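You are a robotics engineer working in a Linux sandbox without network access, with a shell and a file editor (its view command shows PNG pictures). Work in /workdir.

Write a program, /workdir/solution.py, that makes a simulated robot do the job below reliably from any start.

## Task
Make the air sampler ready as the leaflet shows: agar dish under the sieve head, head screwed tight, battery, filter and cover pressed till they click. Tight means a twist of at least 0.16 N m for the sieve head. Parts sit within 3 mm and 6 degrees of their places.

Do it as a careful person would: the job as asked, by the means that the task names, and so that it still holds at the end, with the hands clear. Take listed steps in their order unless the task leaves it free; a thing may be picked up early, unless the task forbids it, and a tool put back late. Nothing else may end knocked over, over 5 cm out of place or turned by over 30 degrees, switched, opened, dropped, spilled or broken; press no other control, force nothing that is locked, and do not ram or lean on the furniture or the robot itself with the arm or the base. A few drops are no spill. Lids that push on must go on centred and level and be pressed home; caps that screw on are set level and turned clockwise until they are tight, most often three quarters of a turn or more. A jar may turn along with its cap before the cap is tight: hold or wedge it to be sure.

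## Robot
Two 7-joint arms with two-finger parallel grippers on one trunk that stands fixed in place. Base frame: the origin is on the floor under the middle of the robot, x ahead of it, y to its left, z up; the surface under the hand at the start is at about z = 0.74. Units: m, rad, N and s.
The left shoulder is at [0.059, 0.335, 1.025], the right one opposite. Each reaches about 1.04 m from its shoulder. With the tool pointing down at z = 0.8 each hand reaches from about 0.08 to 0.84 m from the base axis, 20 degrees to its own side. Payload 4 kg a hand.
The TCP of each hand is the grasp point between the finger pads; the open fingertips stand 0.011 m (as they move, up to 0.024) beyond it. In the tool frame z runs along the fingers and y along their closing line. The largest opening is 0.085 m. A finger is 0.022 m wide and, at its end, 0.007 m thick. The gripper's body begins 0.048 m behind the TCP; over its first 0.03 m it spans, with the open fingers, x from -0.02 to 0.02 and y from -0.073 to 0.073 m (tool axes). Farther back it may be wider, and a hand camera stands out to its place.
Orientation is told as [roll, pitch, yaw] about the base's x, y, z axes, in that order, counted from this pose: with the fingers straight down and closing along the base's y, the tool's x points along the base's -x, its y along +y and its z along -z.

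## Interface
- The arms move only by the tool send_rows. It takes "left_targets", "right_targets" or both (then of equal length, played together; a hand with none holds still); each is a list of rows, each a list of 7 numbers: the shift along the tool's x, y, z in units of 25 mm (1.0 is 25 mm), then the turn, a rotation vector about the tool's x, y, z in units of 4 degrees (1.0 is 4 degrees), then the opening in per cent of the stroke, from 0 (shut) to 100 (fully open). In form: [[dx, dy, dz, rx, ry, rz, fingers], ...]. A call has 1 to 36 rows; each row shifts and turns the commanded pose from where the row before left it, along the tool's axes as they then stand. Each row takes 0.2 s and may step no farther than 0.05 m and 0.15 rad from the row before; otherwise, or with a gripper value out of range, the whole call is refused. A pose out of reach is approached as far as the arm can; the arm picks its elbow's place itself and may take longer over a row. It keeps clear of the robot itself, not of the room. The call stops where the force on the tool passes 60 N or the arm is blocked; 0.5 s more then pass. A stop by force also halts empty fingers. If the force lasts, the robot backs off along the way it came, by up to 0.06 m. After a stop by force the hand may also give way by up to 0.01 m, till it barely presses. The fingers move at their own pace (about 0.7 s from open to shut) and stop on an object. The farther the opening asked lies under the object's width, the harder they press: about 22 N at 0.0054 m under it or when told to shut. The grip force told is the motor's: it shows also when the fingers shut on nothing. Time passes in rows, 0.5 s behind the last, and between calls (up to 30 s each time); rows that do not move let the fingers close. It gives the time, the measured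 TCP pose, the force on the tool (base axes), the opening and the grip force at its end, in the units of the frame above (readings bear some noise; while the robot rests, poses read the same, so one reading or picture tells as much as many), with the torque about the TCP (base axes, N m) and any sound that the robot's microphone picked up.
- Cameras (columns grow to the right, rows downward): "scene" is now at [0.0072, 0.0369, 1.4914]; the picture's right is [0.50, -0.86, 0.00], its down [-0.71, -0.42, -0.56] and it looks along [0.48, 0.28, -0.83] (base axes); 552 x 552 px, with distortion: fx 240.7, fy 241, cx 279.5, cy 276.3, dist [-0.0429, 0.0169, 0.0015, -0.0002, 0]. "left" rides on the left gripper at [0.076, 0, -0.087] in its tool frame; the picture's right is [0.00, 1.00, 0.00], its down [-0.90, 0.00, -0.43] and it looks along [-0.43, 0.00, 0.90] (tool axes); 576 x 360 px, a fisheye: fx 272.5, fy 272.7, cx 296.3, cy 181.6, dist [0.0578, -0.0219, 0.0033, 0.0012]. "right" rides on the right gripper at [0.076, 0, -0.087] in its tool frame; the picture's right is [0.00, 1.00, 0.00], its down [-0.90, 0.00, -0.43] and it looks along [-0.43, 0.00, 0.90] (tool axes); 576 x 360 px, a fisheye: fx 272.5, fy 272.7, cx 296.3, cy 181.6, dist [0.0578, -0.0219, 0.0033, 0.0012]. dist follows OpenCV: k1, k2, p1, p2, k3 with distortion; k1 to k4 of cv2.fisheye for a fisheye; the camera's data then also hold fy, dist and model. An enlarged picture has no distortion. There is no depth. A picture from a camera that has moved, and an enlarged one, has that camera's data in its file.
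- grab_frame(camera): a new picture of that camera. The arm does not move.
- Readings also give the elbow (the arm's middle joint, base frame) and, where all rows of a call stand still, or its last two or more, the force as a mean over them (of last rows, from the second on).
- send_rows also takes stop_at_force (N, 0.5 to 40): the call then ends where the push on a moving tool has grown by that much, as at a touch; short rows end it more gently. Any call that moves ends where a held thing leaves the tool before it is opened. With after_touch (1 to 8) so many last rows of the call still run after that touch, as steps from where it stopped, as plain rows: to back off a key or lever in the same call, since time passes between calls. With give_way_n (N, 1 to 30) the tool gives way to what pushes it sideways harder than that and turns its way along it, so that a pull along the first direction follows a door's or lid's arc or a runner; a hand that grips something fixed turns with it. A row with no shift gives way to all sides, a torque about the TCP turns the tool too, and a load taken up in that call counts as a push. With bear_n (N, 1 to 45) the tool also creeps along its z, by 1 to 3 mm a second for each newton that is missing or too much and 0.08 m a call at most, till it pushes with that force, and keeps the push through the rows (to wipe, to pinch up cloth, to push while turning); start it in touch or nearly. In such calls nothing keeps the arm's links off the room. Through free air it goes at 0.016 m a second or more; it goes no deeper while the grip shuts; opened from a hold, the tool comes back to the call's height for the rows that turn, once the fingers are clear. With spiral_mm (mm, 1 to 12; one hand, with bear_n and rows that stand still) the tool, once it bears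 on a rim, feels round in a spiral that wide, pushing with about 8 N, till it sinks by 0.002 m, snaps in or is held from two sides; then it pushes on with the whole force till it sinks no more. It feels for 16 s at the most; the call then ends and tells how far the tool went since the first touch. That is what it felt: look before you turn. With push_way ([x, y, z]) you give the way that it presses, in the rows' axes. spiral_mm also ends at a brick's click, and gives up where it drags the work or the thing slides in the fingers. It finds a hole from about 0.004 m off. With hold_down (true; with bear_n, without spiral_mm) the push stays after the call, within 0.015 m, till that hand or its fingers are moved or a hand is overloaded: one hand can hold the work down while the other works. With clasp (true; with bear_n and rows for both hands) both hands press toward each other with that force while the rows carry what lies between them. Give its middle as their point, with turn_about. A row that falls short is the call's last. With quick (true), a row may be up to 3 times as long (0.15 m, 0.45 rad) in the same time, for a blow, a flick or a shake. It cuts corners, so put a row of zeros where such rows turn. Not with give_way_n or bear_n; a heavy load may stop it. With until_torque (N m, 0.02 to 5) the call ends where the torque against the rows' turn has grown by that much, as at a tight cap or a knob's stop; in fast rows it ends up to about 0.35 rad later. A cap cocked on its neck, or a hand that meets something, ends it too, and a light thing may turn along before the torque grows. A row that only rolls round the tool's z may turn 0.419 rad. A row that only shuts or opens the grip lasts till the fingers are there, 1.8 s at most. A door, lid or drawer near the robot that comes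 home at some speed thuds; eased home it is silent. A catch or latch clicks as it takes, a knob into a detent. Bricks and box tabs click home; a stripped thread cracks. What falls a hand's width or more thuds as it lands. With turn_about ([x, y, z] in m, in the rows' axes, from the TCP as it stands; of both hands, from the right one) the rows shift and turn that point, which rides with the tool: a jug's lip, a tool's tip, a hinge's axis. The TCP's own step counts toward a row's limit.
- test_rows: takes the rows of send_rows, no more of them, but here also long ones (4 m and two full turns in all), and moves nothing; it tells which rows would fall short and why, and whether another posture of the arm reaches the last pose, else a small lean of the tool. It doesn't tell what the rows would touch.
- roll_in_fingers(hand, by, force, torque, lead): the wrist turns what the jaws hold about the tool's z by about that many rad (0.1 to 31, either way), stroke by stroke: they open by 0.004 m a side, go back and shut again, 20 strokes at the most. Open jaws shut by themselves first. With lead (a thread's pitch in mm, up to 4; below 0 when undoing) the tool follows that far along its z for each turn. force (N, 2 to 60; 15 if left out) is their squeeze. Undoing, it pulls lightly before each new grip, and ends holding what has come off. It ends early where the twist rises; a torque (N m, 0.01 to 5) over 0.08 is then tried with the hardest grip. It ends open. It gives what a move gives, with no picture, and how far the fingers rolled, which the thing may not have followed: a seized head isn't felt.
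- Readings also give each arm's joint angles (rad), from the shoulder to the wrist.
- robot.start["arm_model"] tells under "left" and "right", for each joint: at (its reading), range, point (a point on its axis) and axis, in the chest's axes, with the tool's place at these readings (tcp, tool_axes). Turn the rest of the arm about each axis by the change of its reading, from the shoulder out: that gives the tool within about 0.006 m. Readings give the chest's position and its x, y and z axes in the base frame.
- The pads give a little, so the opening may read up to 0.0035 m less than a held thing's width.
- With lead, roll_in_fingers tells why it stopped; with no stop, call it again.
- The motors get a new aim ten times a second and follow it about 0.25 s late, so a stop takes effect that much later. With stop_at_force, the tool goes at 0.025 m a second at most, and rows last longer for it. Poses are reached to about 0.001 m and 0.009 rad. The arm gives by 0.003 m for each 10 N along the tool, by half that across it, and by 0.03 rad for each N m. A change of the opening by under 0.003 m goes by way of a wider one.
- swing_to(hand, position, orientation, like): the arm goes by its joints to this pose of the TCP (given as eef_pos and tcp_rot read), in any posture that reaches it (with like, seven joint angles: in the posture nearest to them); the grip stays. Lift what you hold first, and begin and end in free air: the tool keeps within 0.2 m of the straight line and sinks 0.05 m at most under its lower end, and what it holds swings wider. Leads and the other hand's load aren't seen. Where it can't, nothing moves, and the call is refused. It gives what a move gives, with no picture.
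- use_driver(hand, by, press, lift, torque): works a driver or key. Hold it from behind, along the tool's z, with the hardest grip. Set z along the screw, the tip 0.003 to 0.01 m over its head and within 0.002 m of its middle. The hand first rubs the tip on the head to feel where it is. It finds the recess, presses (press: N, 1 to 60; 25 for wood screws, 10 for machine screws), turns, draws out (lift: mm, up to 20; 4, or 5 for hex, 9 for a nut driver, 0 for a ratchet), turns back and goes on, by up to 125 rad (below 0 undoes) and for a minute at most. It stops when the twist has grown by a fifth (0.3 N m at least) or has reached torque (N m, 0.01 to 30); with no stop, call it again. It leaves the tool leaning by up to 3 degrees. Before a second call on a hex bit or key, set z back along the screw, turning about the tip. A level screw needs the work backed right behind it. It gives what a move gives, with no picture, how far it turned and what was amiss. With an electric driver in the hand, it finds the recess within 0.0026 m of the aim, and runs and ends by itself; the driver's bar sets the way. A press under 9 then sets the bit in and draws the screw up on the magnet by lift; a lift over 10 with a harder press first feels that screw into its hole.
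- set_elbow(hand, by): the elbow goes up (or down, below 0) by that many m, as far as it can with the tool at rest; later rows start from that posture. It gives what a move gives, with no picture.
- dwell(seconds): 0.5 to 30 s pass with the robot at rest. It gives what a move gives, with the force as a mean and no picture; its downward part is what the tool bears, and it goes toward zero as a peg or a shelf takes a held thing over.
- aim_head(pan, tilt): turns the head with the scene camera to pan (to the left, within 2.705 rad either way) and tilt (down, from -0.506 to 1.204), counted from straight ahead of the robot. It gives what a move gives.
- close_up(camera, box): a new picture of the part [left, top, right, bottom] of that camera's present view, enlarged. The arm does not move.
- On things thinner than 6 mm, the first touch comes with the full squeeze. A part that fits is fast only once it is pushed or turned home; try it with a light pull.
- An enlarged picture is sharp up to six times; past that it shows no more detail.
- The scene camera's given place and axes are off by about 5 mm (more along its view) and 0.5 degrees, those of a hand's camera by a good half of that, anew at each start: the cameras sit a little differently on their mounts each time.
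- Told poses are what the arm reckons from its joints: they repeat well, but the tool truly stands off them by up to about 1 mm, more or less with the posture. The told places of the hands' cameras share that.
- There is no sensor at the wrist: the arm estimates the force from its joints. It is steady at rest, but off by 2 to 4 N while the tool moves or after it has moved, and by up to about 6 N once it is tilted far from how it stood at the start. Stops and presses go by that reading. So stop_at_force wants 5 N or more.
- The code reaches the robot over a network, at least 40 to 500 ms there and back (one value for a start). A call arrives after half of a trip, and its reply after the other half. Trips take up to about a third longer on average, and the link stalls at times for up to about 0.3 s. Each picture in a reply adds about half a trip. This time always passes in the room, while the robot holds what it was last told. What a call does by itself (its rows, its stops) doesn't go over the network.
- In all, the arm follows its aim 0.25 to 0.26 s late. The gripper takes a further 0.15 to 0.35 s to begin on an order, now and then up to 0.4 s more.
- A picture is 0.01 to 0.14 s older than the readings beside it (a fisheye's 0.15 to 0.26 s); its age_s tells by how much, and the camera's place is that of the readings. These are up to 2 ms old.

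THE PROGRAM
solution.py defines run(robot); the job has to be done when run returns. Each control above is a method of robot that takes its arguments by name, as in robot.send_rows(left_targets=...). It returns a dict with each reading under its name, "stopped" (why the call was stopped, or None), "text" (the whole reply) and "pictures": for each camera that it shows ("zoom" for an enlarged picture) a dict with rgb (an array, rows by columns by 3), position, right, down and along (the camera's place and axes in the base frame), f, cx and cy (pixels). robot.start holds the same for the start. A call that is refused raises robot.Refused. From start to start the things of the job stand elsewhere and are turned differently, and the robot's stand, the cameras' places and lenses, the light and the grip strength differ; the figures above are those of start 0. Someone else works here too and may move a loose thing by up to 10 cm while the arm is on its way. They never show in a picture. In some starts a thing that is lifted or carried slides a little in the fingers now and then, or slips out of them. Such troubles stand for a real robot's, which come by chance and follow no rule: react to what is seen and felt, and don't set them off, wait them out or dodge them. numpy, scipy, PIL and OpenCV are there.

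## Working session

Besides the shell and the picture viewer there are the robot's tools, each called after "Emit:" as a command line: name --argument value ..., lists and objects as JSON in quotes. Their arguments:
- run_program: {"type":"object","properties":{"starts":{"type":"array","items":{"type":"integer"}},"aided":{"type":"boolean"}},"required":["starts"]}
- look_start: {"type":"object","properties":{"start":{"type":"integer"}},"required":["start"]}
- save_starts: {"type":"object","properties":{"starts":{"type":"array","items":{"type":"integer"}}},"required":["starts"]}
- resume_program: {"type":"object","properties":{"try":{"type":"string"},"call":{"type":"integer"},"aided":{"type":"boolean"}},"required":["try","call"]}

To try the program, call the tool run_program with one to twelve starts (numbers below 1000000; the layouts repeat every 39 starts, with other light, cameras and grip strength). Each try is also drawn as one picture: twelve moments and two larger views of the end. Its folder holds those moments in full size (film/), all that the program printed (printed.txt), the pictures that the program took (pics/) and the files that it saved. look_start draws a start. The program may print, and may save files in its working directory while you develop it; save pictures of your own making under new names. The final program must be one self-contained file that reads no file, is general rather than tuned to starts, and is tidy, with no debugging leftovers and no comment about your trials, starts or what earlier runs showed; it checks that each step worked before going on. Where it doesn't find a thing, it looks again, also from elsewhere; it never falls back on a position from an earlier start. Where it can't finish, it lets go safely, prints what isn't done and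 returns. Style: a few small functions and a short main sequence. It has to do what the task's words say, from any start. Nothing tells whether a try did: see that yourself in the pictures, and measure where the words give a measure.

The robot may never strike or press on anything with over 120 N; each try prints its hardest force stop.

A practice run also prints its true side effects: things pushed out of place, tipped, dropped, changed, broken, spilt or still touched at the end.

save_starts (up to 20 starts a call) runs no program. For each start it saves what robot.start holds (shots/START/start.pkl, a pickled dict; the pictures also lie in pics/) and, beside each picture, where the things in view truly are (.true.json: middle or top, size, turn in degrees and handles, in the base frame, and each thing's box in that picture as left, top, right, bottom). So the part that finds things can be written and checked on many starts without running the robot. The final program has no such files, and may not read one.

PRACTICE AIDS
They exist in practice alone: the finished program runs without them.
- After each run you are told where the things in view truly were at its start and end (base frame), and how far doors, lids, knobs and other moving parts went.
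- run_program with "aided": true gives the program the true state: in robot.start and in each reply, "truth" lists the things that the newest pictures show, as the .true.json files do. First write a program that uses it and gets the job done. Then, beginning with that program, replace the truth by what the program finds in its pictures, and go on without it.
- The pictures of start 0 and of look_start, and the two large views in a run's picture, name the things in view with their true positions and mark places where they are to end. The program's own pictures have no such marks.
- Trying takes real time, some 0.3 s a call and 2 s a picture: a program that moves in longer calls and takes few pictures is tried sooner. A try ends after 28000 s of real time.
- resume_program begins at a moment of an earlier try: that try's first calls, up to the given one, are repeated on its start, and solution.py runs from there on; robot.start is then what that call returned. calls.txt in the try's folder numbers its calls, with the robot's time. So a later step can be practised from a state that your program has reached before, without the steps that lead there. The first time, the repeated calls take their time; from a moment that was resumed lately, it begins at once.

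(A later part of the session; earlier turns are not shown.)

```bash
cd /workdir && cat src/c_arm.py src/d_bench.py
```

```text
# --------------------------------------------------------------------------------------- arms

class Trouble(Exception):
    """A step did not come out as it should."""


STROKE = 0.085
WIDE, NEAR = (180, 0), (125, 25)    # parts of a hand camera's view: half size and drop, in pixels


class Arm:
    """One arm with its gripper and camera."""

    def __init__(self, robot, side):
        self.robot, self.side, self.reply = robot, side, robot.start
        model = robot.start["arm_model"][side]
        points = np.array(model["point"] + [model["tcp"]]) + robot.start["chest position"]
        self.shoulder = np.r_[points[0, :2], points[1, 2]]
        self.links = np.linalg.norm(np.diff(points[1::2], axis=0), axis=1)
        self.sense = -np.sign(model["axis"][0][2])
        self.mount = inv(self.pose) @ camera_pose(robot.start["pictures"][side])
        self.mount_support = 0.0
        self.home = self.pose
        self.jaws = STROKE
        self.load = None        # the name of the held part
        self.grip = None        # its pose in the tool frame
        self.heard = ""

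    def read(self, name):
        return np.array(self.reply[f"{self.side}_{name}"])

    @property
    def pose(self):
        return frame(self.read("eef_pos"), *self.read("tcp_rot")[::-1]) @ TOOL_DOWN

    @property
    def parked(self):
        return gap(self.pose, self.home) < 0.02

    def to_polar(self, pose):
        """Radius and bearing from the shoulder, height, wrist turn, pitch and roll of a tool pose."""
        x, y = pose[:2, 3] - self.shoulder[:2]
        yaw, pitch, roll = angles_of(pose @ TOOL_DOWN)
        bearing = np.arctan2(y, x)
        return np.array([np.hypot(x, y), bearing, pose[2, 3], (yaw - bearing) % (2 * np.pi) - np.pi, pitch, roll])

    def from_polar(self, polar):
        radius, bearing, height, turn, pitch, roll = np.transpose(polar)
        places = [self.shoulder[0] + radius * np.cos(bearing), self.shoulder[1] + radius * np.sin(bearing), height]
        return frame(np.transpose(places), turn + bearing + np.pi, pitch, roll) @ TOOL_DOWN

    def sweep(self, stops):
        """Poses a row apart that lead through some polar poses."""
        polar = []
        for start, end in zip(stops, stops[1:]):
            out, around, up, turn, pitch, roll = end - start
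            length = np.linalg.norm([out, around * max(start[0], end[0]), up])
            count = int(max(length / 0.035, (abs(turn + around) + abs(pitch) + abs(roll)) / 0.14)) + 1
            polar.append(np.linspace(start, end, count + 1)[1:])
        return self.from_polar(np.vstack(polar))

    def joints_for(self, poses):
        """Joint angles that reach the poses with the elbow up."""
        upper, fore, hand = self.links
        x, y, z = np.moveaxis(poses[..., :3, 3] - hand * poses[..., :3, 2] - self.shoulder, -1, 0)
        bearing = np.arctan2(y, x)
        elbow = np.arccos(np.clip((x * x + y * y + z * z - upper ** 2 - fore ** 2) / (2 * upper * fore), -1, 1))
        lift = np.arctan2(np.hypot(x, y), z) - np.arctan2(fore * np.sin(elbow), upper + fore * np.cos(elbow))
        wrist = inv(frame(yaw=bearing, pitch=lift + elbow)) @ poses
        twist = np.arctan2(wrist[..., 1, 2], wrist[..., 0, 2])
        bend = np.arccos(wrist[..., 2, 2].clip(-1, 1))
        roll = np.arctan2(-wrist[..., 2, 1], wrist[..., 2, 0])
        return np.stack([-self.sense * bearing, lift, 0 * lift, elbow, self.sense * twist, bend,
                         self.sense * roll], -1)

    def strain(self, poses):
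        """0 for a comfortable posture, 1 or more for one too near the ends of the joints."""
        elbow, twist, bend, roll = np.moveaxis(np.abs(self.joints_for(poses))[..., 3:], -1, 0)
        return np.max([(1.0 - elbow) / 0.55, (elbow - 2.25) / 0.2, (twist - 1.2) / 1.2, (bend - 1.75) / 0.2,
                       (0.45 - bend) / 0.3, (roll - 1.9) / 0.7], axis=0).clip(0)

    def take_in(self, reply):
        self.reply = reply
        self.heard += " " + str(reply.get("heard", ""))

    def follow(self, poses, start=None, **options):
        """Sends the tool through the poses, a row each. Gives why it stopped, if it did."""
        steps = inv(np.array([self.pose if start is None else start, *poses[:-1]])) @ poses
        turns = Rotation.from_matrix(steps[:, :3, :3]).as_rotvec(degrees=True)
        rows = np.c_[steps[:, :3, 3] / 0.025, turns / 4, np.full(len(steps), 100 * self.jaws / STROKE)].tolist()
        for first in range(0, len(rows), 36):
            self.take_in(self.robot.send_rows(**{f"{self.side}_targets": rows[first:first + 36]}, **options))
            if "out of reach" in self.reply["text"]:
                raise Trouble(f"the {self.side} arm fell short of its aim")
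            if self.reply["stopped"]:
                return self.reply["stopped"]
        return None

    def run_through(self, poses, start=None):
        stopped = self.follow(poses, start)
        if stopped:
            raise Trouble(stopped)

    def move(self, goal):
        """A straight move through free air."""
        self.run_through(line(self.pose, goal, 0.025))

    def feel(self, goal, force, step=0.005):
        """A slow straight move that ends early at a push. Gives whether it did."""
        return bool(self.follow(line(self.pose, goal, step), stop_at_force=force))

    def approach(self, goal):
        """A slow straight move on which nothing should be touched."""
        if self.feel(goal, 8) and gap(self.pose, goal) > 0.002:
            raise Trouble(f"the {self.side} hand met something on its way")

    def swing(self, goal):
        self.take_in(self.robot.swing_to(hand=self.side, position=goal[:3, 3].tolist(),
                                         orientation=angles_of(goal @ TOOL_DOWN)[::-1].tolist(),
                                         like=self.joints_for(goal).tolist()))
        if self.reply["stopped"]:
            raise Trouble(self.reply["stopped"])

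    def set_jaws(self, opening):
        self.jaws = np.clip(opening, 0, STROKE)
        self.follow([self.pose])

    def close_on(self, width, squeeze):
        self.set_jaws(width - squeeze)
        note("gripped", self.read("opening"), self.read("grip_force"))
        if abs(self.read("opening") - width) > 0.004:
            raise Trouble(f"the {self.side} fingers did not close on the part")

    def look(self, part_of_view):
        half, drop = part_of_view
        lens = self.robot.start["pictures"][self.side]
        column, row = round(lens["cx"]), lens["rgb"].shape[0] // 2 + drop
        box = [column - half, row - half, column + half, row + half]
        picture = self.robot.close_up(camera=self.side, box=box)["pictures"]["zoom"]
        return View(picture, self.pose @ self.mount, [(finger_solids(self.read("opening")), self.pose)])

    def calibrate(self):
        """Finds how the camera truly sits on the hand, from the open finger pads in its picture."""
        view = self.look(NEAR)
        view.screens = []
        slack = np.array([0.003] * 3 + [0.006] * 3)
        pose, offsets = self.pose @ ACROSS, np.linspace(-0.009, 0.009, 7)
        for tries in (grid(offsets, [0], offsets[1::2]), grid([0], offsets), grid([0], offsets / 3)):
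            pose, support = best_fit(view, OPEN_PADS, pose @ frame(tries), slack)
        pose = pose @ inv(ACROSS)
        note("calibrate", self.side, support, inv(self.pose) @ pose)
        if support > self.mount_support:
            self.mount, self.mount_support = inv(pose) @ view.pose, support


def line(start, goal, step):
    """Poses a row apart on the straight way from start to goal."""
    turn = Rotation.from_matrix((inv(start) @ goal)[:3, :3]).as_rotvec()
    count = int(max(gap(start, goal) / step, np.linalg.norm(turn) / 0.14)) + 1
    share = np.linspace(0, 1, count + 1)[1:, None]
    poses = frame(start[:3, 3] + share * (goal - start)[:3, 3])
    poses[:, :3, :3] = start[:3, :3] @ Rotation.from_rotvec(share * turn).as_matrix()
    return poses


# -------------------------------------------------------------------------------------- bench

class Bench:
    """The arms, and where things stood when they were last seen."""

    def __init__(self, robot):
        self.robot = robot
        self.arms = [Arm(robot, "left"), Arm(robot, "right")]
        self.loose = {}         # poses in the base frame
        self.fitted = {}        # poses in the sampler's frame
        self.clicked = set()

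    def pose_of(self, name):
        return self.loose["sampler"] @ self.fitted[name] if name in self.fitted else self.loose[name]

    def seat(self, name):
        return self.loose["sampler"] @ frame((PARTS[name].x, 0, PARTS[name].seat))

    def shape(self, name):
        """The solids of a thing; the sampler's include the parts that are fitted to it."""
        fitted = self.fitted if name == "sampler" else {}
        return SHAPES[name] + [solid._replace(x=seat[0, 3], low=solid.low + seat[2, 3], high=solid.high + seat[2, 3])
                               for part, seat in fitted.items() for solid in SHAPES[part]]

    def things(self, but=None):
        """The leaflet, the sampler and the parts as (solids, pose) bodies."""
        poses = {name: self.pose_of(name) for name in [*self.loose, *(self.fitted if but != "sampler" else ())]}
        poses.update({arm.load: arm.pose @ arm.grip for arm in self.arms if arm.load})
        return [(BOARD if name == "leaflet" else SHAPES[name], pose)
                for name, pose in poses.items() if name not in (but, "table")]


# ----------------------------------------------------------------------------------- planning

TRAVEL_Z = TABLE_Z + 0.165      # the height of the TCP on the way from place to place
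MOST_LEAN = np.radians(58)
LEANS = np.radians([0, 8, -8, 15, -15, 22, -22, 32, -32, 45, -45])
SLANTS = np.radians([45, -45, 54, -54, 75, -75, 100, -100, 120, -120, 135, -135, 144, -144])


def above(poses):
    poses = poses.copy()
    poses[..., 2, 3] = poses[..., 2, 3].clip(TRAVEL_Z)
    return poses


def cost(bench, arm, poses, opening, but=None):
    """How awkward each pose is for a hand; infinite where it can't go."""
    strain = arm.strain(poses)
    usable = (strain < 1) & (poses[..., 2, 2] < -np.cos(MOST_LEAN))
    total = np.where(usable, strain ** 2, np.inf)
    centres, radii = hand_balls(opening)
    points = carry(poses[usable], centres)
    idle = [(IDLE_HAND, other.home) for other in bench.arms if other is not arm]
    for body in [(ROOM, bench.loose["table"]), (TRUNK, frame())] + idle + bench.things(but):
        room = (distance([body], points) - radii).min(-1)
        total[usable] += np.where(room > 0, 2 * ramp(room, 0.015, 0) ** 2, np.inf)
    return total


def descent_cost(bench, arm, poses, opening, but):
    """The cost of coming straight down to each pose, best with the fingers level with each other."""
    way = [poses + share * (above(poses) - poses) for share in (0, 0.12, 0.35, 1)]
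    return cost(bench, arm, np.array(way), opening, but).max(0) + 100 * poses[:, 2, 1] ** 2


def detour(arm, poses):
    """A small cost that favours the hand that is out already, turned as it is."""
    return 0.1 * np.sqrt(turn_between(poses, arm.pose)) + 0.1 * arm.parked


def easiest(bench, arm, poses, opening, but=None):
    """The cost and the pose that suits a hand best."""
    costs = descent_cost(bench, arm, poses, opening, but) + detour(arm, poses)
    return costs.min(), poses[costs.argmin()]


def cheapest(options, what):
    """The rest of the option whose first entry, its cost, is lowest."""
    best = min(options, key=lambda option: option[0])
    note("plan", what, *[getattr(x, "side", x) for x in best if np.ndim(x) < 3])
    if np.isinf(best[0]):
        raise Trouble(f"no hand has room to {what}")
    return best[1:]


def sweep_to(bench, arm, goal):
    """Takes a hand to a pose above the things by a short, clear way, turning where there is room."""
    start, end = arm.to_polar(arm.pose), arm.to_polar(goal)
    bearings = [start[1], end[1], (start[1] + end[1]) / 2, -0.5 * arm.sense]
    routes = [arm.sweep([start, end])] + [
        arm.sweep([start, np.r_[via, start[3:]], np.r_[via, end[3:]], end])
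        for via in grid(np.arange(0.26, 0.7, 0.08), bearings, [max(start[2], end[2])])]
    opening = max(arm.jaws, arm.read("opening"))
    costs = [cost(bench, arm, route, opening, arm.load)[:-1].sum() + 0.2 * len(route) for route in routes]
    note("travel", arm.side, np.argmin(costs), min(costs), end)
    if np.isinf(min(costs)):
        raise Trouble(f"the {arm.side} hand has no clear way")
    arm.run_through(routes[np.argmin(costs)])


def park(bench, arm):
    if not arm.parked:
        sweep_to(bench, arm, arm.home)


def travel(bench, arm, goal):
    """Parks the other arm and brings this one out, with its elbow up, to a pose above the things."""
    for other in bench.arms:
        if other is not arm:
            park(bench, other)
    if arm.parked:
        _, bearing, _, turn, _, _ = arm.to_polar(goal)
        facing = arm.from_polar([0.27, bearing, 1.0, np.clip(turn, -2, 2), 0, 0])
        sweep_to(bench, arm, facing)
        arm.swing(facing)
    sweep_to(bench, arm, goal)


def draw_back(bench, arm):
    """Pulls an arm in, sets its elbow up and parks it as far to its side as the room allows."""
    _, bearing, height, turn, _, _ = arm.to_polar(arm.pose)
    arm.move(arm.from_polar([0.3, bearing, max(height, 1.0), turn, 0, 0]))
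    turn = -1.5 * arm.sense * np.sign(arm.read("joint angles")[6])
    arm.swing(arm.from_polar([0.3, bearing, 1.0, turn, 0, 0]))
    arm.calibrate()
    arc = arm.sweep(np.array([[0.26, arm.sense * bearing, 1.0, turn, 0, 0] for bearing in (-0.6, 1.5)]))
    clear = np.cumprod(distance([(ROOM, bench.loose["table"])], arc[:, :3, 3]) > 0.15)
    arm.home = arc[max(clear.sum() - 1, 0)]
    park(bench, arm)
    if arm.mount_support < 0.8:
        arm.calibrate()
    if arm.mount_support < 0.5:
        raise Trouble(f"the {arm.side} camera does not show the finger pads clearly")


def holds(name):
    """Ways to hold a part: a penalty, the width held and tool poses all round it, in its frame."""
    part = PARTS[name]
    for lean, (quarters, width) in product(LEANS, enumerate(part.widths)):
        depth = (part.hold - part.tips - 0.011 * abs(np.sin(lean))) / np.cos(lean)
        if depth > MM:
            tool = frame(part.hold * UP, quarters * np.pi / 2, lean) @ TOOL_DOWN
            yield 2 * abs(lean), width, symmetries(name) @ tool @ frame((depth - fingertip(width)) * UP)


def slanting_holds(name):
    """Holds across a part's body that leave room to turn it from lying to standing."""
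    body = max(SHAPES[name], key=lambda solid: solid.half_x * solid.half_y * (solid.high - solid.low))
    halves = [body.half_x, body.half_y]
    for lean, quarters in product(SLANTS, range(len(set(halves)))):
        way, width = -np.array([np.sin(lean), 0, np.cos(lean)]), 2 * halves[1 - quarters]
        room = [halves[quarters], 0, (body.high - body.low) / 2] - 0.011 * np.abs(way[::-1]) - 0.003
        tips = (body.low + body.high) / 2 * UP + np.sign(way) * np.minimum(room, 0.008 * np.abs(way))
        tool = frame(yaw=quarters * np.pi / 2) @ frame(tips, pitch=lean) @ TOOL_DOWN
        yield 8 * abs(lean), width, symmetries(name) @ tool @ frame(-fingertip(width) * UP)


def symmetries(name):
    return spins(2 if name == "battery" else 36)


# ------------------------------------------------------------------------------------ finding

ON_TABLE = np.array([0.01, 0.01, 0.0003, 0.004, 0.004, 0.15])
PROPPED = np.array([0.01, 0.01, 0.01, 0.2, 0.2, 0.2])
IN_HAND = np.array([0.002, 0.0007, 0.002, 0.01, 0.06, 0.02])
IN_SEAT = np.array([0.002, 0.002, 0.002, 0.04, 0.04, 0.04])
# The least colour score and edge support with which a thing counts as found.
CONVINCING = {"leaflet": (0.55, 0.4), "sampler": (0.4, 0.55), "battery": (0.45, 0.55), "filter": (0.35, 0.5),
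              "dish": (0.5, 0.5), "head": (0.75, 0.45), "cover": (0.6, 0.6)}
# The tilts, in degrees, at which a part can rest on the table.
RESTS = {"battery": (0, 90, 180), "filter": (0, 90, 180), "dish": (0,), "head": (0,),
         "cover": (0, 141, 180)}


def find_table(bench):
    """Looks for the table round the spot that the head looks at, and turns the head till it shows."""
    for pan in (None, 0.0, 0.6, -0.6, 1.2, -1.2):
        if pan is not None:
            bench.robot.aim_head(pan=pan, tilt=0.95)
        view = View(bench.robot.grab_frame(camera="scene")["pictures"]["scene"])
        spot = view.pose[:3, 3] + view.pose[:3, 2] * (TABLE_Z - view.pose[2, 3]) / view.pose[2, 2]
        places = spot + grid(*[np.arange(-0.36, 0.37, 0.02)] * 2)
        for score, guess in search(view, SHAPES["table"], places, spins(72)[36:], 1):
            pose, support = fit(view, SHAPES["table"], guess, ON_TABLE * [3, 3, 0, 0, 0, 1])
            note("table", score, support, pose)
            if support > 0.42:
                return pose
    raise Trouble("the table is nowhere to be seen")


def tilted(name, tilt, count):
    """The different ways in which a part can lean by so many degrees, with its middle at the origin."""
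    middle = hull(SHAPES[name])[:, 2].max() / 2
    rolls = spins(4)[:2 if name == "battery" and tilt % 180 else 1]
    headings = spins(count)[:count if tilt % 180 else count // 2 if name == "battery" else 1]
    return combined(headings, frame(pitch=np.radians(tilt)) @ frame(-middle * UP) @ rolls)


def resting_poses(bench, name):
    """Places on the table and turns in which a thing may be met."""
    table = bench.loose["table"]
    if name == "leaflet":
        return (carry(table, grid(np.arange(-0.22, 0.22, 0.008), np.arange(-0.04, 0.16, 0.008))),
                frame(yaw=angles_of(table)[0] + np.linspace(-0.3, 0.3, 13), roll=np.radians(68)))
    if name == "sampler":
        return carry(table, grid(np.arange(-0.37, 0.37, 0.008), np.arange(-0.19, 0.19, 0.008))), spins(48)
    return (carry(table, grid(np.arange(-0.4, 0.4, 0.004), np.arange(-0.22, 0.22, 0.004))),
            [grounded(name, turn) for tilt in RESTS[name] for turn in tilted(name, tilt, 24)])


def propped_poses(bench, name):
    """Places and turns of a part that has fallen on or against another thing."""
    places = carry(bench.loose["table"], grid(np.arange(-0.4, 0.4, 0.007), np.arange(-0.22, 0.22, 0.007),
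                                              np.arange(0.02, 0.12, 0.015)))
    room = distance(bench.things(name), places)
    return places[(room > 0.005) & (room < 0.032)], np.vstack([tilted(name, tilt, 12) for tilt in range(0, 181, 20)])


def best_sighting(view, name, solids, places, turns, slack):
    """The most convincing pose of a thing among some places and turns, and its edge support."""
    sightings = [(score, *fit(view, solids, guess, slack)) for score, guess in search(view, solids, places, turns, 8)]
    least_score, least_support = CONVINCING[name]
    score, pose, support = max(((score, pose, support) for score, pose, support in sightings
                                if score > least_score and support > least_support),
                               key=lambda seen: seen[0] + seen[2], default=(0, None, 0))
    if sightings: note("  search", name, score, support, pose, miss(name, pose), np.array([seen[::2] for seen in sightings]).ravel())
    return pose, support


def locate(bench, view, name, thorough=True):
    """Measures a loose thing where it was last seen or, if it fits clearly better, elsewhere."""
    view, solids = view.behind(bench.things(name)), bench.shape(name)
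    pose, support, searches = None, 0, [(resting_poses, ON_TABLE)]
    if name in bench.loose:
        pose, support = fit(view, solids, bench.loose[name], ON_TABLE)
        if support: note("  local", name, support, pose, miss(name, pose))
        support *= support > 0.5
        if name == "leaflet" or not (thorough or view.shows(pose[:3, 3] + 0.02 * UP)):
            searches = []
    if thorough and name in PARTS and view.is_close:
        searches.append((propped_poses, PROPPED))
    for candidates, slack in searches:
        if support < 0.8:
            other, other_support = best_sighting(view, name, solids, *candidates(bench, name), slack)
            if other_support > support + 0.1:
                pose, support = other, other_support
    if support:
        bench.loose[name] = pose
    return support > 0


def confirm(bench, view, name):
    """Measures a thing once more, just before the hand gets to it. Gives the correction."""
    before = bench.loose[name]
    if not locate(bench, view, name) or max(gap(before, bench.loose[name]) / 0.006,
                                            turn_between(before, bench.loose[name]) / 0.2) > 1:
        raise Trouble(f"the {name} is no longer where it was")
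    return bench.loose[name] @ inv(before)


def notice(bench, view, wanted=None):
    """Brings the places of the loose things in a view up to date. Gives whether the wanted one shows."""
    in_use = [*bench.fitted, *(arm.load for arm in bench.arms)]
    names = [name for name in ("leaflet", "sampler", *PARTS)
             if name not in in_use and (view.is_close or name == wanted or name not in bench.loose)]
    return wanted in [name for name in names if locate(bench, view, name, name == wanted)]


def overview(bench):
    """An enlarged picture of the table from the head camera."""
    view = View(bench.robot.grab_frame(camera="scene")["pictures"]["scene"])
    pixels = view.project(carry(bench.loose["table"], vertices(SHAPES["table"][0])))
    middle, half = (pixels.min(0) + pixels.max(0)) / 2, np.ptp(pixels, axis=0).max() / 2 + 5
    box = np.r_[middle - half, middle + half].round().astype(int).clip(0, len(view.rgb)).tolist()
    return View(bench.robot.close_up(camera="scene", box=box)["pictures"]["zoom"])


def look_down_at(bench, spot):
    """A wide view of a spot on the table from a hand camera, high above it."""
    poses = frame(spot) @ spins(24) @ TOOL_DOWN @ frame((0.075, 0, -0.24))
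    arm, pose = cheapest([(awkward, arm, pose) for arm in bench.arms
                          for awkward, pose in [easiest(bench, arm, poses, STROKE)]], "look at the table")
    travel(bench, arm, pose)
    return arm.look(WIDE)


def views(bench):
    """Views of the table, the quickest first: from a hand that is out, the head, then spot by spot."""
    for arm in bench.arms:
        if not arm.parked:
            yield arm.look(WIDE)
            park(bench, arm)
    yield overview(bench)
    for spot in carry(bench.loose["table"], grid([0, -0.25, 0.25], [-0.08])):
        yield look_down_at(bench, spot)


def survey(bench, wanted):
    if not any(notice(bench, view, wanted) for view in views(bench)):
        raise Trouble(f"the {wanted} is nowhere to be seen")
```

```bash
cd /workdir && cat src/e_steps.py; cat tools/build.sh tools/dev_log.py tools/ed.py
```

```text
# -------------------------------------------------------------------------------------- steps

LEAD = 0.003 / (2 * np.pi)      # how far the sieve head sinks for each radian
TIGHT_SEAT = 0.052
TIGHT_TWIST = 0.2
FIRM_TWIST = 0.32


def get_ready(bench):
    bench.loose["table"] = find_table(bench)
    for arm in bench.arms:
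        draw_back(bench, arm)
        arm.calibrate()
    survey(bench, "leaflet")
    notice(bench, look_down_at(bench, carry(bench.loose["table"], grid([-0.1], [-0.05]))[0]))


def hover(bench, wanted, plan):
    """Brings a hand above the pose that a plan gives, planning anew until the view from there agrees."""
    if wanted and wanted not in bench.loose:
        survey(bench, wanted)
    arm, pose, *_ = plan()
    for _ in range(5):
        arm.jaws = arm.jaws if arm.load else STROKE
        travel(bench, arm, above(pose))
        if not notice(bench, arm.look(WIDE), wanted) and wanted:
            survey(bench, wanted)
        arm, pose, *details = plan()
        if gap(arm.pose, above(pose)) < 0.02 and turn_between(arm.pose, pose) < 0.3:
            return arm, pose, *details
    raise Trouble("things do not stay where they were seen")


def pick_up(bench, name):
    """Lifts a part, if possible in a hold in which the same hand can put it in."""
    def plan():
        options = []
        for arm, (penalty, width, tools) in product(bench.arms, [*holds(name), *slanting_holds(name)]):
            taking, pose = easiest(bench, arm, bench.loose[name] @ tools, width + 0.016, name)
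            putting, _ = easiest(bench, arm, bench.seat(name) @ tools, width + 0.008, name)
            options.append((penalty + taking + min(putting, 12), arm, pose, width))
        return cheapest(options, f"take the {name}")

    arm, pose, width = hover(bench, name, plan)
    arm.jaws = width + 0.016
    arm.move(shifted(pose, 0.05 * UP))
    pose = confirm(bench, arm.look(NEAR), name) @ pose
    arm.approach(pose)
    note("at", arm.pose, (arm.pose - pose)[:3, 3] * 1e3)
    arm.close_on(width, 0.008)
    arm.load, arm.grip = name, inv(arm.pose) @ bench.loose.pop(name)
    arm.grip[1, 3] = 0
    arm.move(above(arm.pose))
    return arm


def measure_load(arm, view):
    """Finds how the held part lies in the fingers now."""
    tool, solids = arm.pose, SHAPES[arm.load]
    pose, support = fit(view, solids, tool @ arm.grip, IN_HAND, tool)
    if support < 0.8:
        slides = frame(grid([-0.006, 0, 0.006], [0], [0, 0.008]))[:, None] @ frame(pitch=np.array([-0.25, 0, 0.25]))
        pose, support = max([(pose, support + 0.05)] + [fit(view, solids, tool @ slide @ arm.grip, IN_HAND, tool)
                            for slide in slides.reshape(-1, 4, 4)], key=lambda result: result[1])
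    note("  load", support, pose, miss(arm.load, pose), "slid", inv(tool) @ pose @ inv(arm.grip))
    if support < 0.4:
        raise Trouble(f"the {arm.load} is not seen in the fingers")
    arm.grip = inv(tool) @ pose


def let_go(arm):
    arm.set_jaws(arm.read("opening") + 0.008)
    arm.load = None
    arm.move(above(arm.pose))


def set_down(bench, arm):
    """Puts the held part on a free spot near both arms: upright if it can, else ready to be stood up."""
    def plan():
        spots = carry(bench.loose["table"], grid(np.arange(-0.3, 0.31, 0.04), np.arange(-0.13, 0.1, 0.03)))
        crowding = ramp(distance(bench.things(name), spots + 0.01 * UP), 0.07, 0.04)
        ranks = 10 * crowding + 3 * np.linalg.norm(spots[:, :2] - [0.45, 0], axis=1)
        options = []
        for k in np.argsort(ranks)[:20]:
            headings = frame(spots[k]) @ spins(24)
            costs = ranks[k] + descent_cost(bench, arm, headings @ tool, arm.read("opening") + 0.008, name)
            if tilt:
                next_hold = frame(0.04 * UP, pitch=-np.sign(lean) * np.pi / 4) @ TOOL_DOWN
                costs += descent_cost(bench, arm, headings @ next_hold, STROKE, name).clip(0, 20)
            options += [(total, arm, pose) for total, pose in zip(costs + detour(arm, headings @ tool), headings @ tool)]
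        return cheapest(options, f"set the {name} down")

    name, lean = arm.load, np.arctan2(arm.grip[0, 2], -arm.grip[2, 2])
    tilt = release_tilt(name, lean)
    tool = grounded(name, frame(pitch=lean - np.sign(lean) * tilt) @ TOOL_DOWN @ arm.grip) @ inv(arm.grip)
    _, pose = hover(bench, None, plan)
    arm.move(shifted(pose, 0.025 * UP))
    arm.feel(shifted(pose, -MM * UP), 6, 0.002)
    note("set down", (arm.pose - pose)[:3, 3] * 1e3, arm.read("force"))
    bench.loose[name] = arm.pose @ arm.grip
    let_go(arm)


def release_tilt(name, lean):
    tilts = np.radians([0, 45, 90, 180] if name == "cover" else [0, 90, 180])
    return next(tilt for tilt in tilts if abs(lean) - tilt < MOST_LEAN)


def placing(bench, arm):
    """The cost and the tool pose of the easiest way to have the held part in its seat."""
    poses = bench.seat(arm.load) @ symmetries(arm.load) @ inv(arm.grip)
    return easiest(bench, arm, poses, arm.read("opening") + 0.008, arm.load)


def fetch(bench, name):
    """Gets a part into a hand that can put it in; a fallen or far one is set down and taken anew."""
    for _ in range(4):
        arm = pick_up(bench, name)
        if np.isfinite(placing(bench, arm)[0]):
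            return arm
        set_down(bench, arm)
    raise Trouble(f"no hand can hold the {name} so that it goes in")


def insert(bench, arm):
    name, part = arm.load, PARTS[arm.load]

    def plan():
        awkward, pose = placing(bench, arm)
        return cheapest([(awkward, arm, pose)], f"put the {name} in")

    def height():
        return (inv(bench.loose["sampler"]) @ arm.pose @ arm.grip)[2, 3]

    hover(bench, "sampler", plan)
    measure_load(arm, arm.look(NEAR))
    poised, entered = (part.mouth - part.seat + 0.006) * UP, (part.mouth + part.seat) / 2
    goal = plan()[1]
    arm.move(above(goal))
    arm.heard = ""
    arm.approach(shifted(goal, poised))
    view = arm.look(NEAR)
    measure_load(arm, view)
    confirm(bench, view, "sampler")
    goal = plan()[1]
    note("correction", (goal - arm.pose)[:3, 3] * 1e3)
    way_in = np.vstack([line(arm.pose, shifted(goal, poised - 0.003 * UP), 0.002),
                        line(shifted(goal, poised - 0.003 * UP), shifted(goal, -0.002 * UP), 0.002)])
    arm.follow(way_in, stop_at_force=7)
    note("down", height(), (goal - arm.pose)[:3, 3] * 1e3, arm.read("force"))
    if height() > entered:
        arm.follow([arm.pose] * 3, bear_n=8, spiral_mm=3, push_way=(-arm.pose[2, :3]).tolist())
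        note("spiral", height(), (goal - arm.pose)[:3, 3] * 1e3, arm.read("force"))
    if height() > entered:
        raise Trouble(f"the {name} did not enter its seat")
    if name in CLICKING and "snap" not in arm.heard:
        arm.feel(shifted(arm.pose, (part.seat - height() - 0.012) * UP), 22, 0.002)
        note("pressed", height(), arm.read("force"))
    if "snap" in arm.heard:
        bench.clicked.add(name)
    bench.fitted[name] = frame((part.x, 0, part.seat))
    let_go(arm)
    inspect(bench, arm, name)


def inspect(bench, arm, name):
    """Checks by a hand camera that a part sits where it belongs; if not, it counts as loose again."""
    def measure(view):
        if not locate(bench, view, "sampler"):
            return None, 0
        return fit(view.behind(bench.things(name)), SHAPES[name], bench.pose_of(name), IN_SEAT)

    room = 0.006 if name in CLICKING and name not in bench.clicked else 0.003
    for look in (lambda: arm.look(NEAR), lambda: look_down_at(bench, bench.seat(name)[:3, 3] - 0.06 * UP)):
        pose, support = measure(look())
        if support: note("  inspect", name, support, inv(bench.pose_of(name)) @ pose, miss(name, pose))
        if support > 0.45 and gap(pose, bench.pose_of(name)) < room and pose[2, 2] > np.cos(np.radians(5)):
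            return
    del bench.fitted[name]
    bench.clicked.discard(name)
    if support > 0.45:
        bench.loose[name] = pose
    raise Trouble(f"the {name} does not sit in its place")


def press_home(bench, name):
    """Presses on a part with shut fingers if it has not clicked yet."""
    def plan():
        top = max(solid.high for solid in SHAPES[name])
        options = []
        for arm, lean in product(bench.arms, LEANS[:7]):
            tool = frame(top * UP, pitch=lean) @ TOOL_DOWN @ frame((0.01 * np.sign(lean), 0, -fingertip(0)))
            awkward, pose = easiest(bench, arm, bench.seat(name) @ spins(24) @ tool, 0, name)
            options.append((awkward + 2 * abs(lean), arm, pose))
        return cheapest(options, f"press the {name}")

    arm, pose = hover(bench, "sampler", plan)
    arm.set_jaws(0)
    arm.heard = ""
    arm.feel(shifted(pose, -0.012 * UP), 32)
    note("top press", (arm.pose - pose)[:3, 3] * 1e3, arm.read("force"))
    arm.move(above(pose))
    if "snap" in arm.heard:
        bench.clicked.add(name)
    arm.set_jaws(STROKE)
    inspect(bench, arm, name)
    if name not in bench.clicked:
        raise Trouble(f"the {name} did not click")


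def twist_head(bench, arm, hold, angle, gently):
    """One stroke from a hold in the head's frame: grip, turn clockwise, let go and turn back.

    Gives whether the head resisted on the way, and the twist that it held at the end.
    """
    def turned(angle, sink, step):
        share = np.linspace(0, 1, int(abs(angle) / step) + 2)
        return bench.pose_of("head") @ frame(-sink * share[:, None] * UP, -angle * share) @ hold

    width, free_height = PARTS["head"].widths[0], bench.fitted["head"][2, 3] - TIGHT_SEAT
    way = turned(angle, min(angle * LEAD, free_height), 0.07 if gently else 0.14)
    arm.close_on(width, 0.0065)
    unloaded = arm.read("moment")[2]
    if gently:
        for start, end in zip(way, way[1:]):
            arm.run_through([end], start)
            note("   step", arm.read("moment")[2] - unloaded)
            resisted = arm.read("moment")[2] - unloaded > FIRM_TWIST
            if resisted:
                break
    else:
        resisted = bool(arm.follow(way[1:], way[0], until_torque=0.45))
        end = arm.pose if resisted else way[-1]
    loaded = arm.read("moment")[2]
    arm.set_jaws(width + 0.008)
    twist, angle = loaded - arm.read("moment")[2], angles_of(way[0] @ inv(end))[0]
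    note("stroke", free_height / LEAD, angle, "twist", twist, arm.pose)
    bench.fitted["head"][2, 3] -= min(angle * LEAD, free_height)
    arm.run_through(turned(angle, 0, 0.14)[-2::-1], end)
    return resisted, twist


def screw_tight(bench):
    """Runs the sieve head down its thread, then turns it by short strokes till it holds the twist."""
    def plan():
        options, lowest = [], bench.loose["sampler"] @ frame((PARTS["head"].x, 0, TIGHT_SEAT))
        for arm, (penalty, width, tools) in product(bench.arms, holds("head")):
            costs = descent_cost(bench, arm, lowest @ tools, width + 0.008, "head")
            for steps in (12, 8, 4):
                worst = np.max([np.roll(costs, k) for k in range(steps + 1)], 0) + detour(arm, lowest @ tools)
                hold = tools[worst.argmin()]
                options.append((penalty + worst.min() + 8 / steps, arm, bench.pose_of("head") @ hold,
                                hold, 2 * np.pi * steps / len(tools)))
        return cheapest(options, "turn the head")

    arm, start, hold, stroke = hover(bench, "sampler", plan)
    arm.jaws = PARTS["head"].widths[0] + 0.008
    arm.move(shifted(start, 0.025 * UP))
    confirm(bench, arm.look(NEAR), "sampler")
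    arm.approach(bench.pose_of("head") @ hold)
    for _ in range(int(24 / stroke)):
        free_turn = (bench.fitted["head"][2, 3] - TIGHT_SEAT) / LEAD - 0.3
        last = 0 < free_turn < stroke
        resisted, _ = twist_head(bench, arm, hold, free_turn if last else stroke, gently=False)
        if (last or resisted) and all(twist_head(bench, arm, hold, 0.69, gently=True)[1] > TIGHT_TWIST
                                      for _ in range(2)):
            break
    else:
        raise Trouble("the head does not come tight")
    bench.fitted["head"][2, 3] = TIGHT_SEAT
    arm.move(above(arm.pose))
    inspect(bench, arm, "head")


def back_off(bench):
    """Lifts the hands clear and puts down what they still hold."""
    for arm in bench.arms:
        arm.take_in(bench.robot.dwell(seconds=0.5))
        if arm.read("opening") < arm.jaws + 0.002:
            arm.load = None
        if arm.pose[2, 3] < TRAVEL_Z - 0.005:
            if not arm.load:
                arm.set_jaws(arm.read("opening") + 0.006)
            arm.move(above(arm.pose))
    for arm in bench.arms:
        if abs(arm.read("joint angles")[2]) > 1.4:
            park(bench, arm)
        if arm.load:
            set_down(bench, arm)


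def install(bench, name):
    if name not in bench.fitted:
        insert(bench, fetch(bench, name))
    if name in CLICKING and name not in bench.clicked:
        press_home(bench, name)
    if name == "head":
        screw_tight(bench)


def withdraw(bench):
    for arm in bench.arms:
        park(bench, arm)


def persevere(step, bench, *details):
    """Does a step, backing off and starting it again after a trouble. Gives whether it got done."""
    for attempt in range(6):
        try:
            if attempt:
                back_off(bench)
            step(bench, *details)
            return True
        except (Trouble, bench.robot.Refused) as trouble:
            print("Trouble:", trouble)
    return False


def run(robot):
    bench, to_do = Bench(robot), list(PARTS)
    if persevere(get_ready, bench):
        while to_do and persevere(install, bench, to_do[0]):
            to_do.pop(0)
    persevere(withdraw, bench)
    print("Not fitted: " + ", ".join(to_do) if to_do else "The air sampler is ready.")
cd /workdir; cat src/[a-z]_*.py $1 tools/dev_log.py > solution.py; python3 -m pyflakes solution.py 2>/dev/null; python3 -c "import ast;ast.parse(open('/workdir/solution.py').read())"


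import pickle as _pk, time as _time
np.set_printoptions(precision=2,suppress=True,linewidth=200)
_NAMES={'air sampler':'sampler','agar dish':'dish','battery pack':'battery','exhaust filter':'filter','sieve head':'head','dust cover':'cover','leaflet':'leaflet'}
_spy=None
_LIMIT=globals().get('_LIMIT',260)
def _fmt(a):
    if isinstance(a,np.ndarray) and a.shape==(4,4):
        b=a@TOOL_DOWN if a[2,2]<-.5 else a
        return '<'+' '.join('%.1f'%x for x in a[:3,3]*1e3)+' | '+' '.join('%.1f'%x for x in np.degrees(angles_of(b)))+'>'
    if isinstance(a,(float,np.floating)): return '%.4g'%a
    return str(a)
import builtins as _bi_
def note(*a): _bi_.print('[%d %.0f]'%((_spy.n,_spy.last['time']) if _spy else (0,0)),*map(_fmt,a),file=open('notes.txt','a'))
def print(*a): note('PRINT',*a); _bi_.print('[%d]'%_spy.n,*a)
def miss(name,pose):
    if pose is None or name=='leaflet': return ''
    for t in _spy.log[-1][2].get('truth',[]):
        if _NAMES.get(t['name'])==name:
            h={'sampler':.0325}.get(name,max(s.high for s in SHAPES[name])/2)
            return 'MISS '+str(((pose[:3,3]+h*pose[:3,2]-t['centre'])*1e3).round(1))+' tilt %s'%t['tilt']
    return ''
class _Spy:
    def __init__(s,robot): s._r=robot; s.start=robot.start; s.Refused=robot.Refused; s.log=[('start',{},s._slim(robot.start))]; s.n=0; s.truth={}; s.last=robot.start
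    def _slim(s,r): return {k:v for k,v in r.items() if k!='text'}
    def __getattr__(s,name):
        f=getattr(s._r,name)
        def call(**k):
            s.n+=1
            if s.n>_LIMIT: raise SystemError('dev call limit')
            try: r=f(**k)
            except Exception as e:
                s.log.append((name,k,{'refused':str(e)})); raise
            s.log.append((name,k,s._slim(r)))
            if 'time' in r: s.last=r
            if r.get('stopped') or r.get('heard'): note('   ..',name,{a:b for a,b in k.items() if 'targets' not in a},str(r.get('stopped'))[:110],r.get('heard'),r.get('left_force'),r.get('right_force'))
            return r
        return call
    def save(s):
        for _,_,r in s.log:
            r['pictures']={c:dict(p,rgb=cv2.imencode('.png',p['rgb'])[1]) for c,p in r.get('pictures',{}).items()}
        _pk.dump(s.log,open('log.pkl','wb'))
_bench=None
_binit=Bench.__init__
def _bi(self,robot):
    global _bench
    _bench=self; _binit(self,robot)
Bench.__init__=_bi
_vinit=View.__init__
def _vi(self,picture,*a,**k):
    _vinit(self,picture,*a,**k)
    if _spy and _bench and _spy.log[-1][0]=='close_up':
        _spy.log[-1][2]['state']=dict(loose=dict(_bench.loose),fitted={k:v.copy() for k,v in _bench.fitted.items()},clicked=set(_bench.clicked),arms=[dict(mount=x.mount,load=x.load,grip=x.grip,home=x.home,jaws=x.jaws,reply={k:v for k,v in x.reply.items() if k.startswith(x.side)}) for x in _bench.arms])
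View.__init__=_vi
_run=run
def run(robot):
    global _spy
    _spy=_Spy(robot); t0=_time.process_time()
    try: _run(_spy)
    except SystemError as e: print(e)
    finally: note('cpu',_time.process_time()-t0); _spy.save()
def ed(f,*pairs):
    p='/workdir/src/'+{'a':'a_shapes','b':'b_vision','c':'c_arm','d':'d_bench','e':'e_steps'}[f]+'.py'; s=open(p).read()
    for a,b in zip(pairs[::2],pairs[1::2]):
        if isinstance(a,tuple):
            i=s.index(a[0]); j=s.index(a[1],i) if a[1] else len(s); s=s[:i]+b+s[j:]
        else:
            assert s.count(a)==1,(a,s.count(a)); s=s.replace(a,b)
    open(p,'w').write(s)
```

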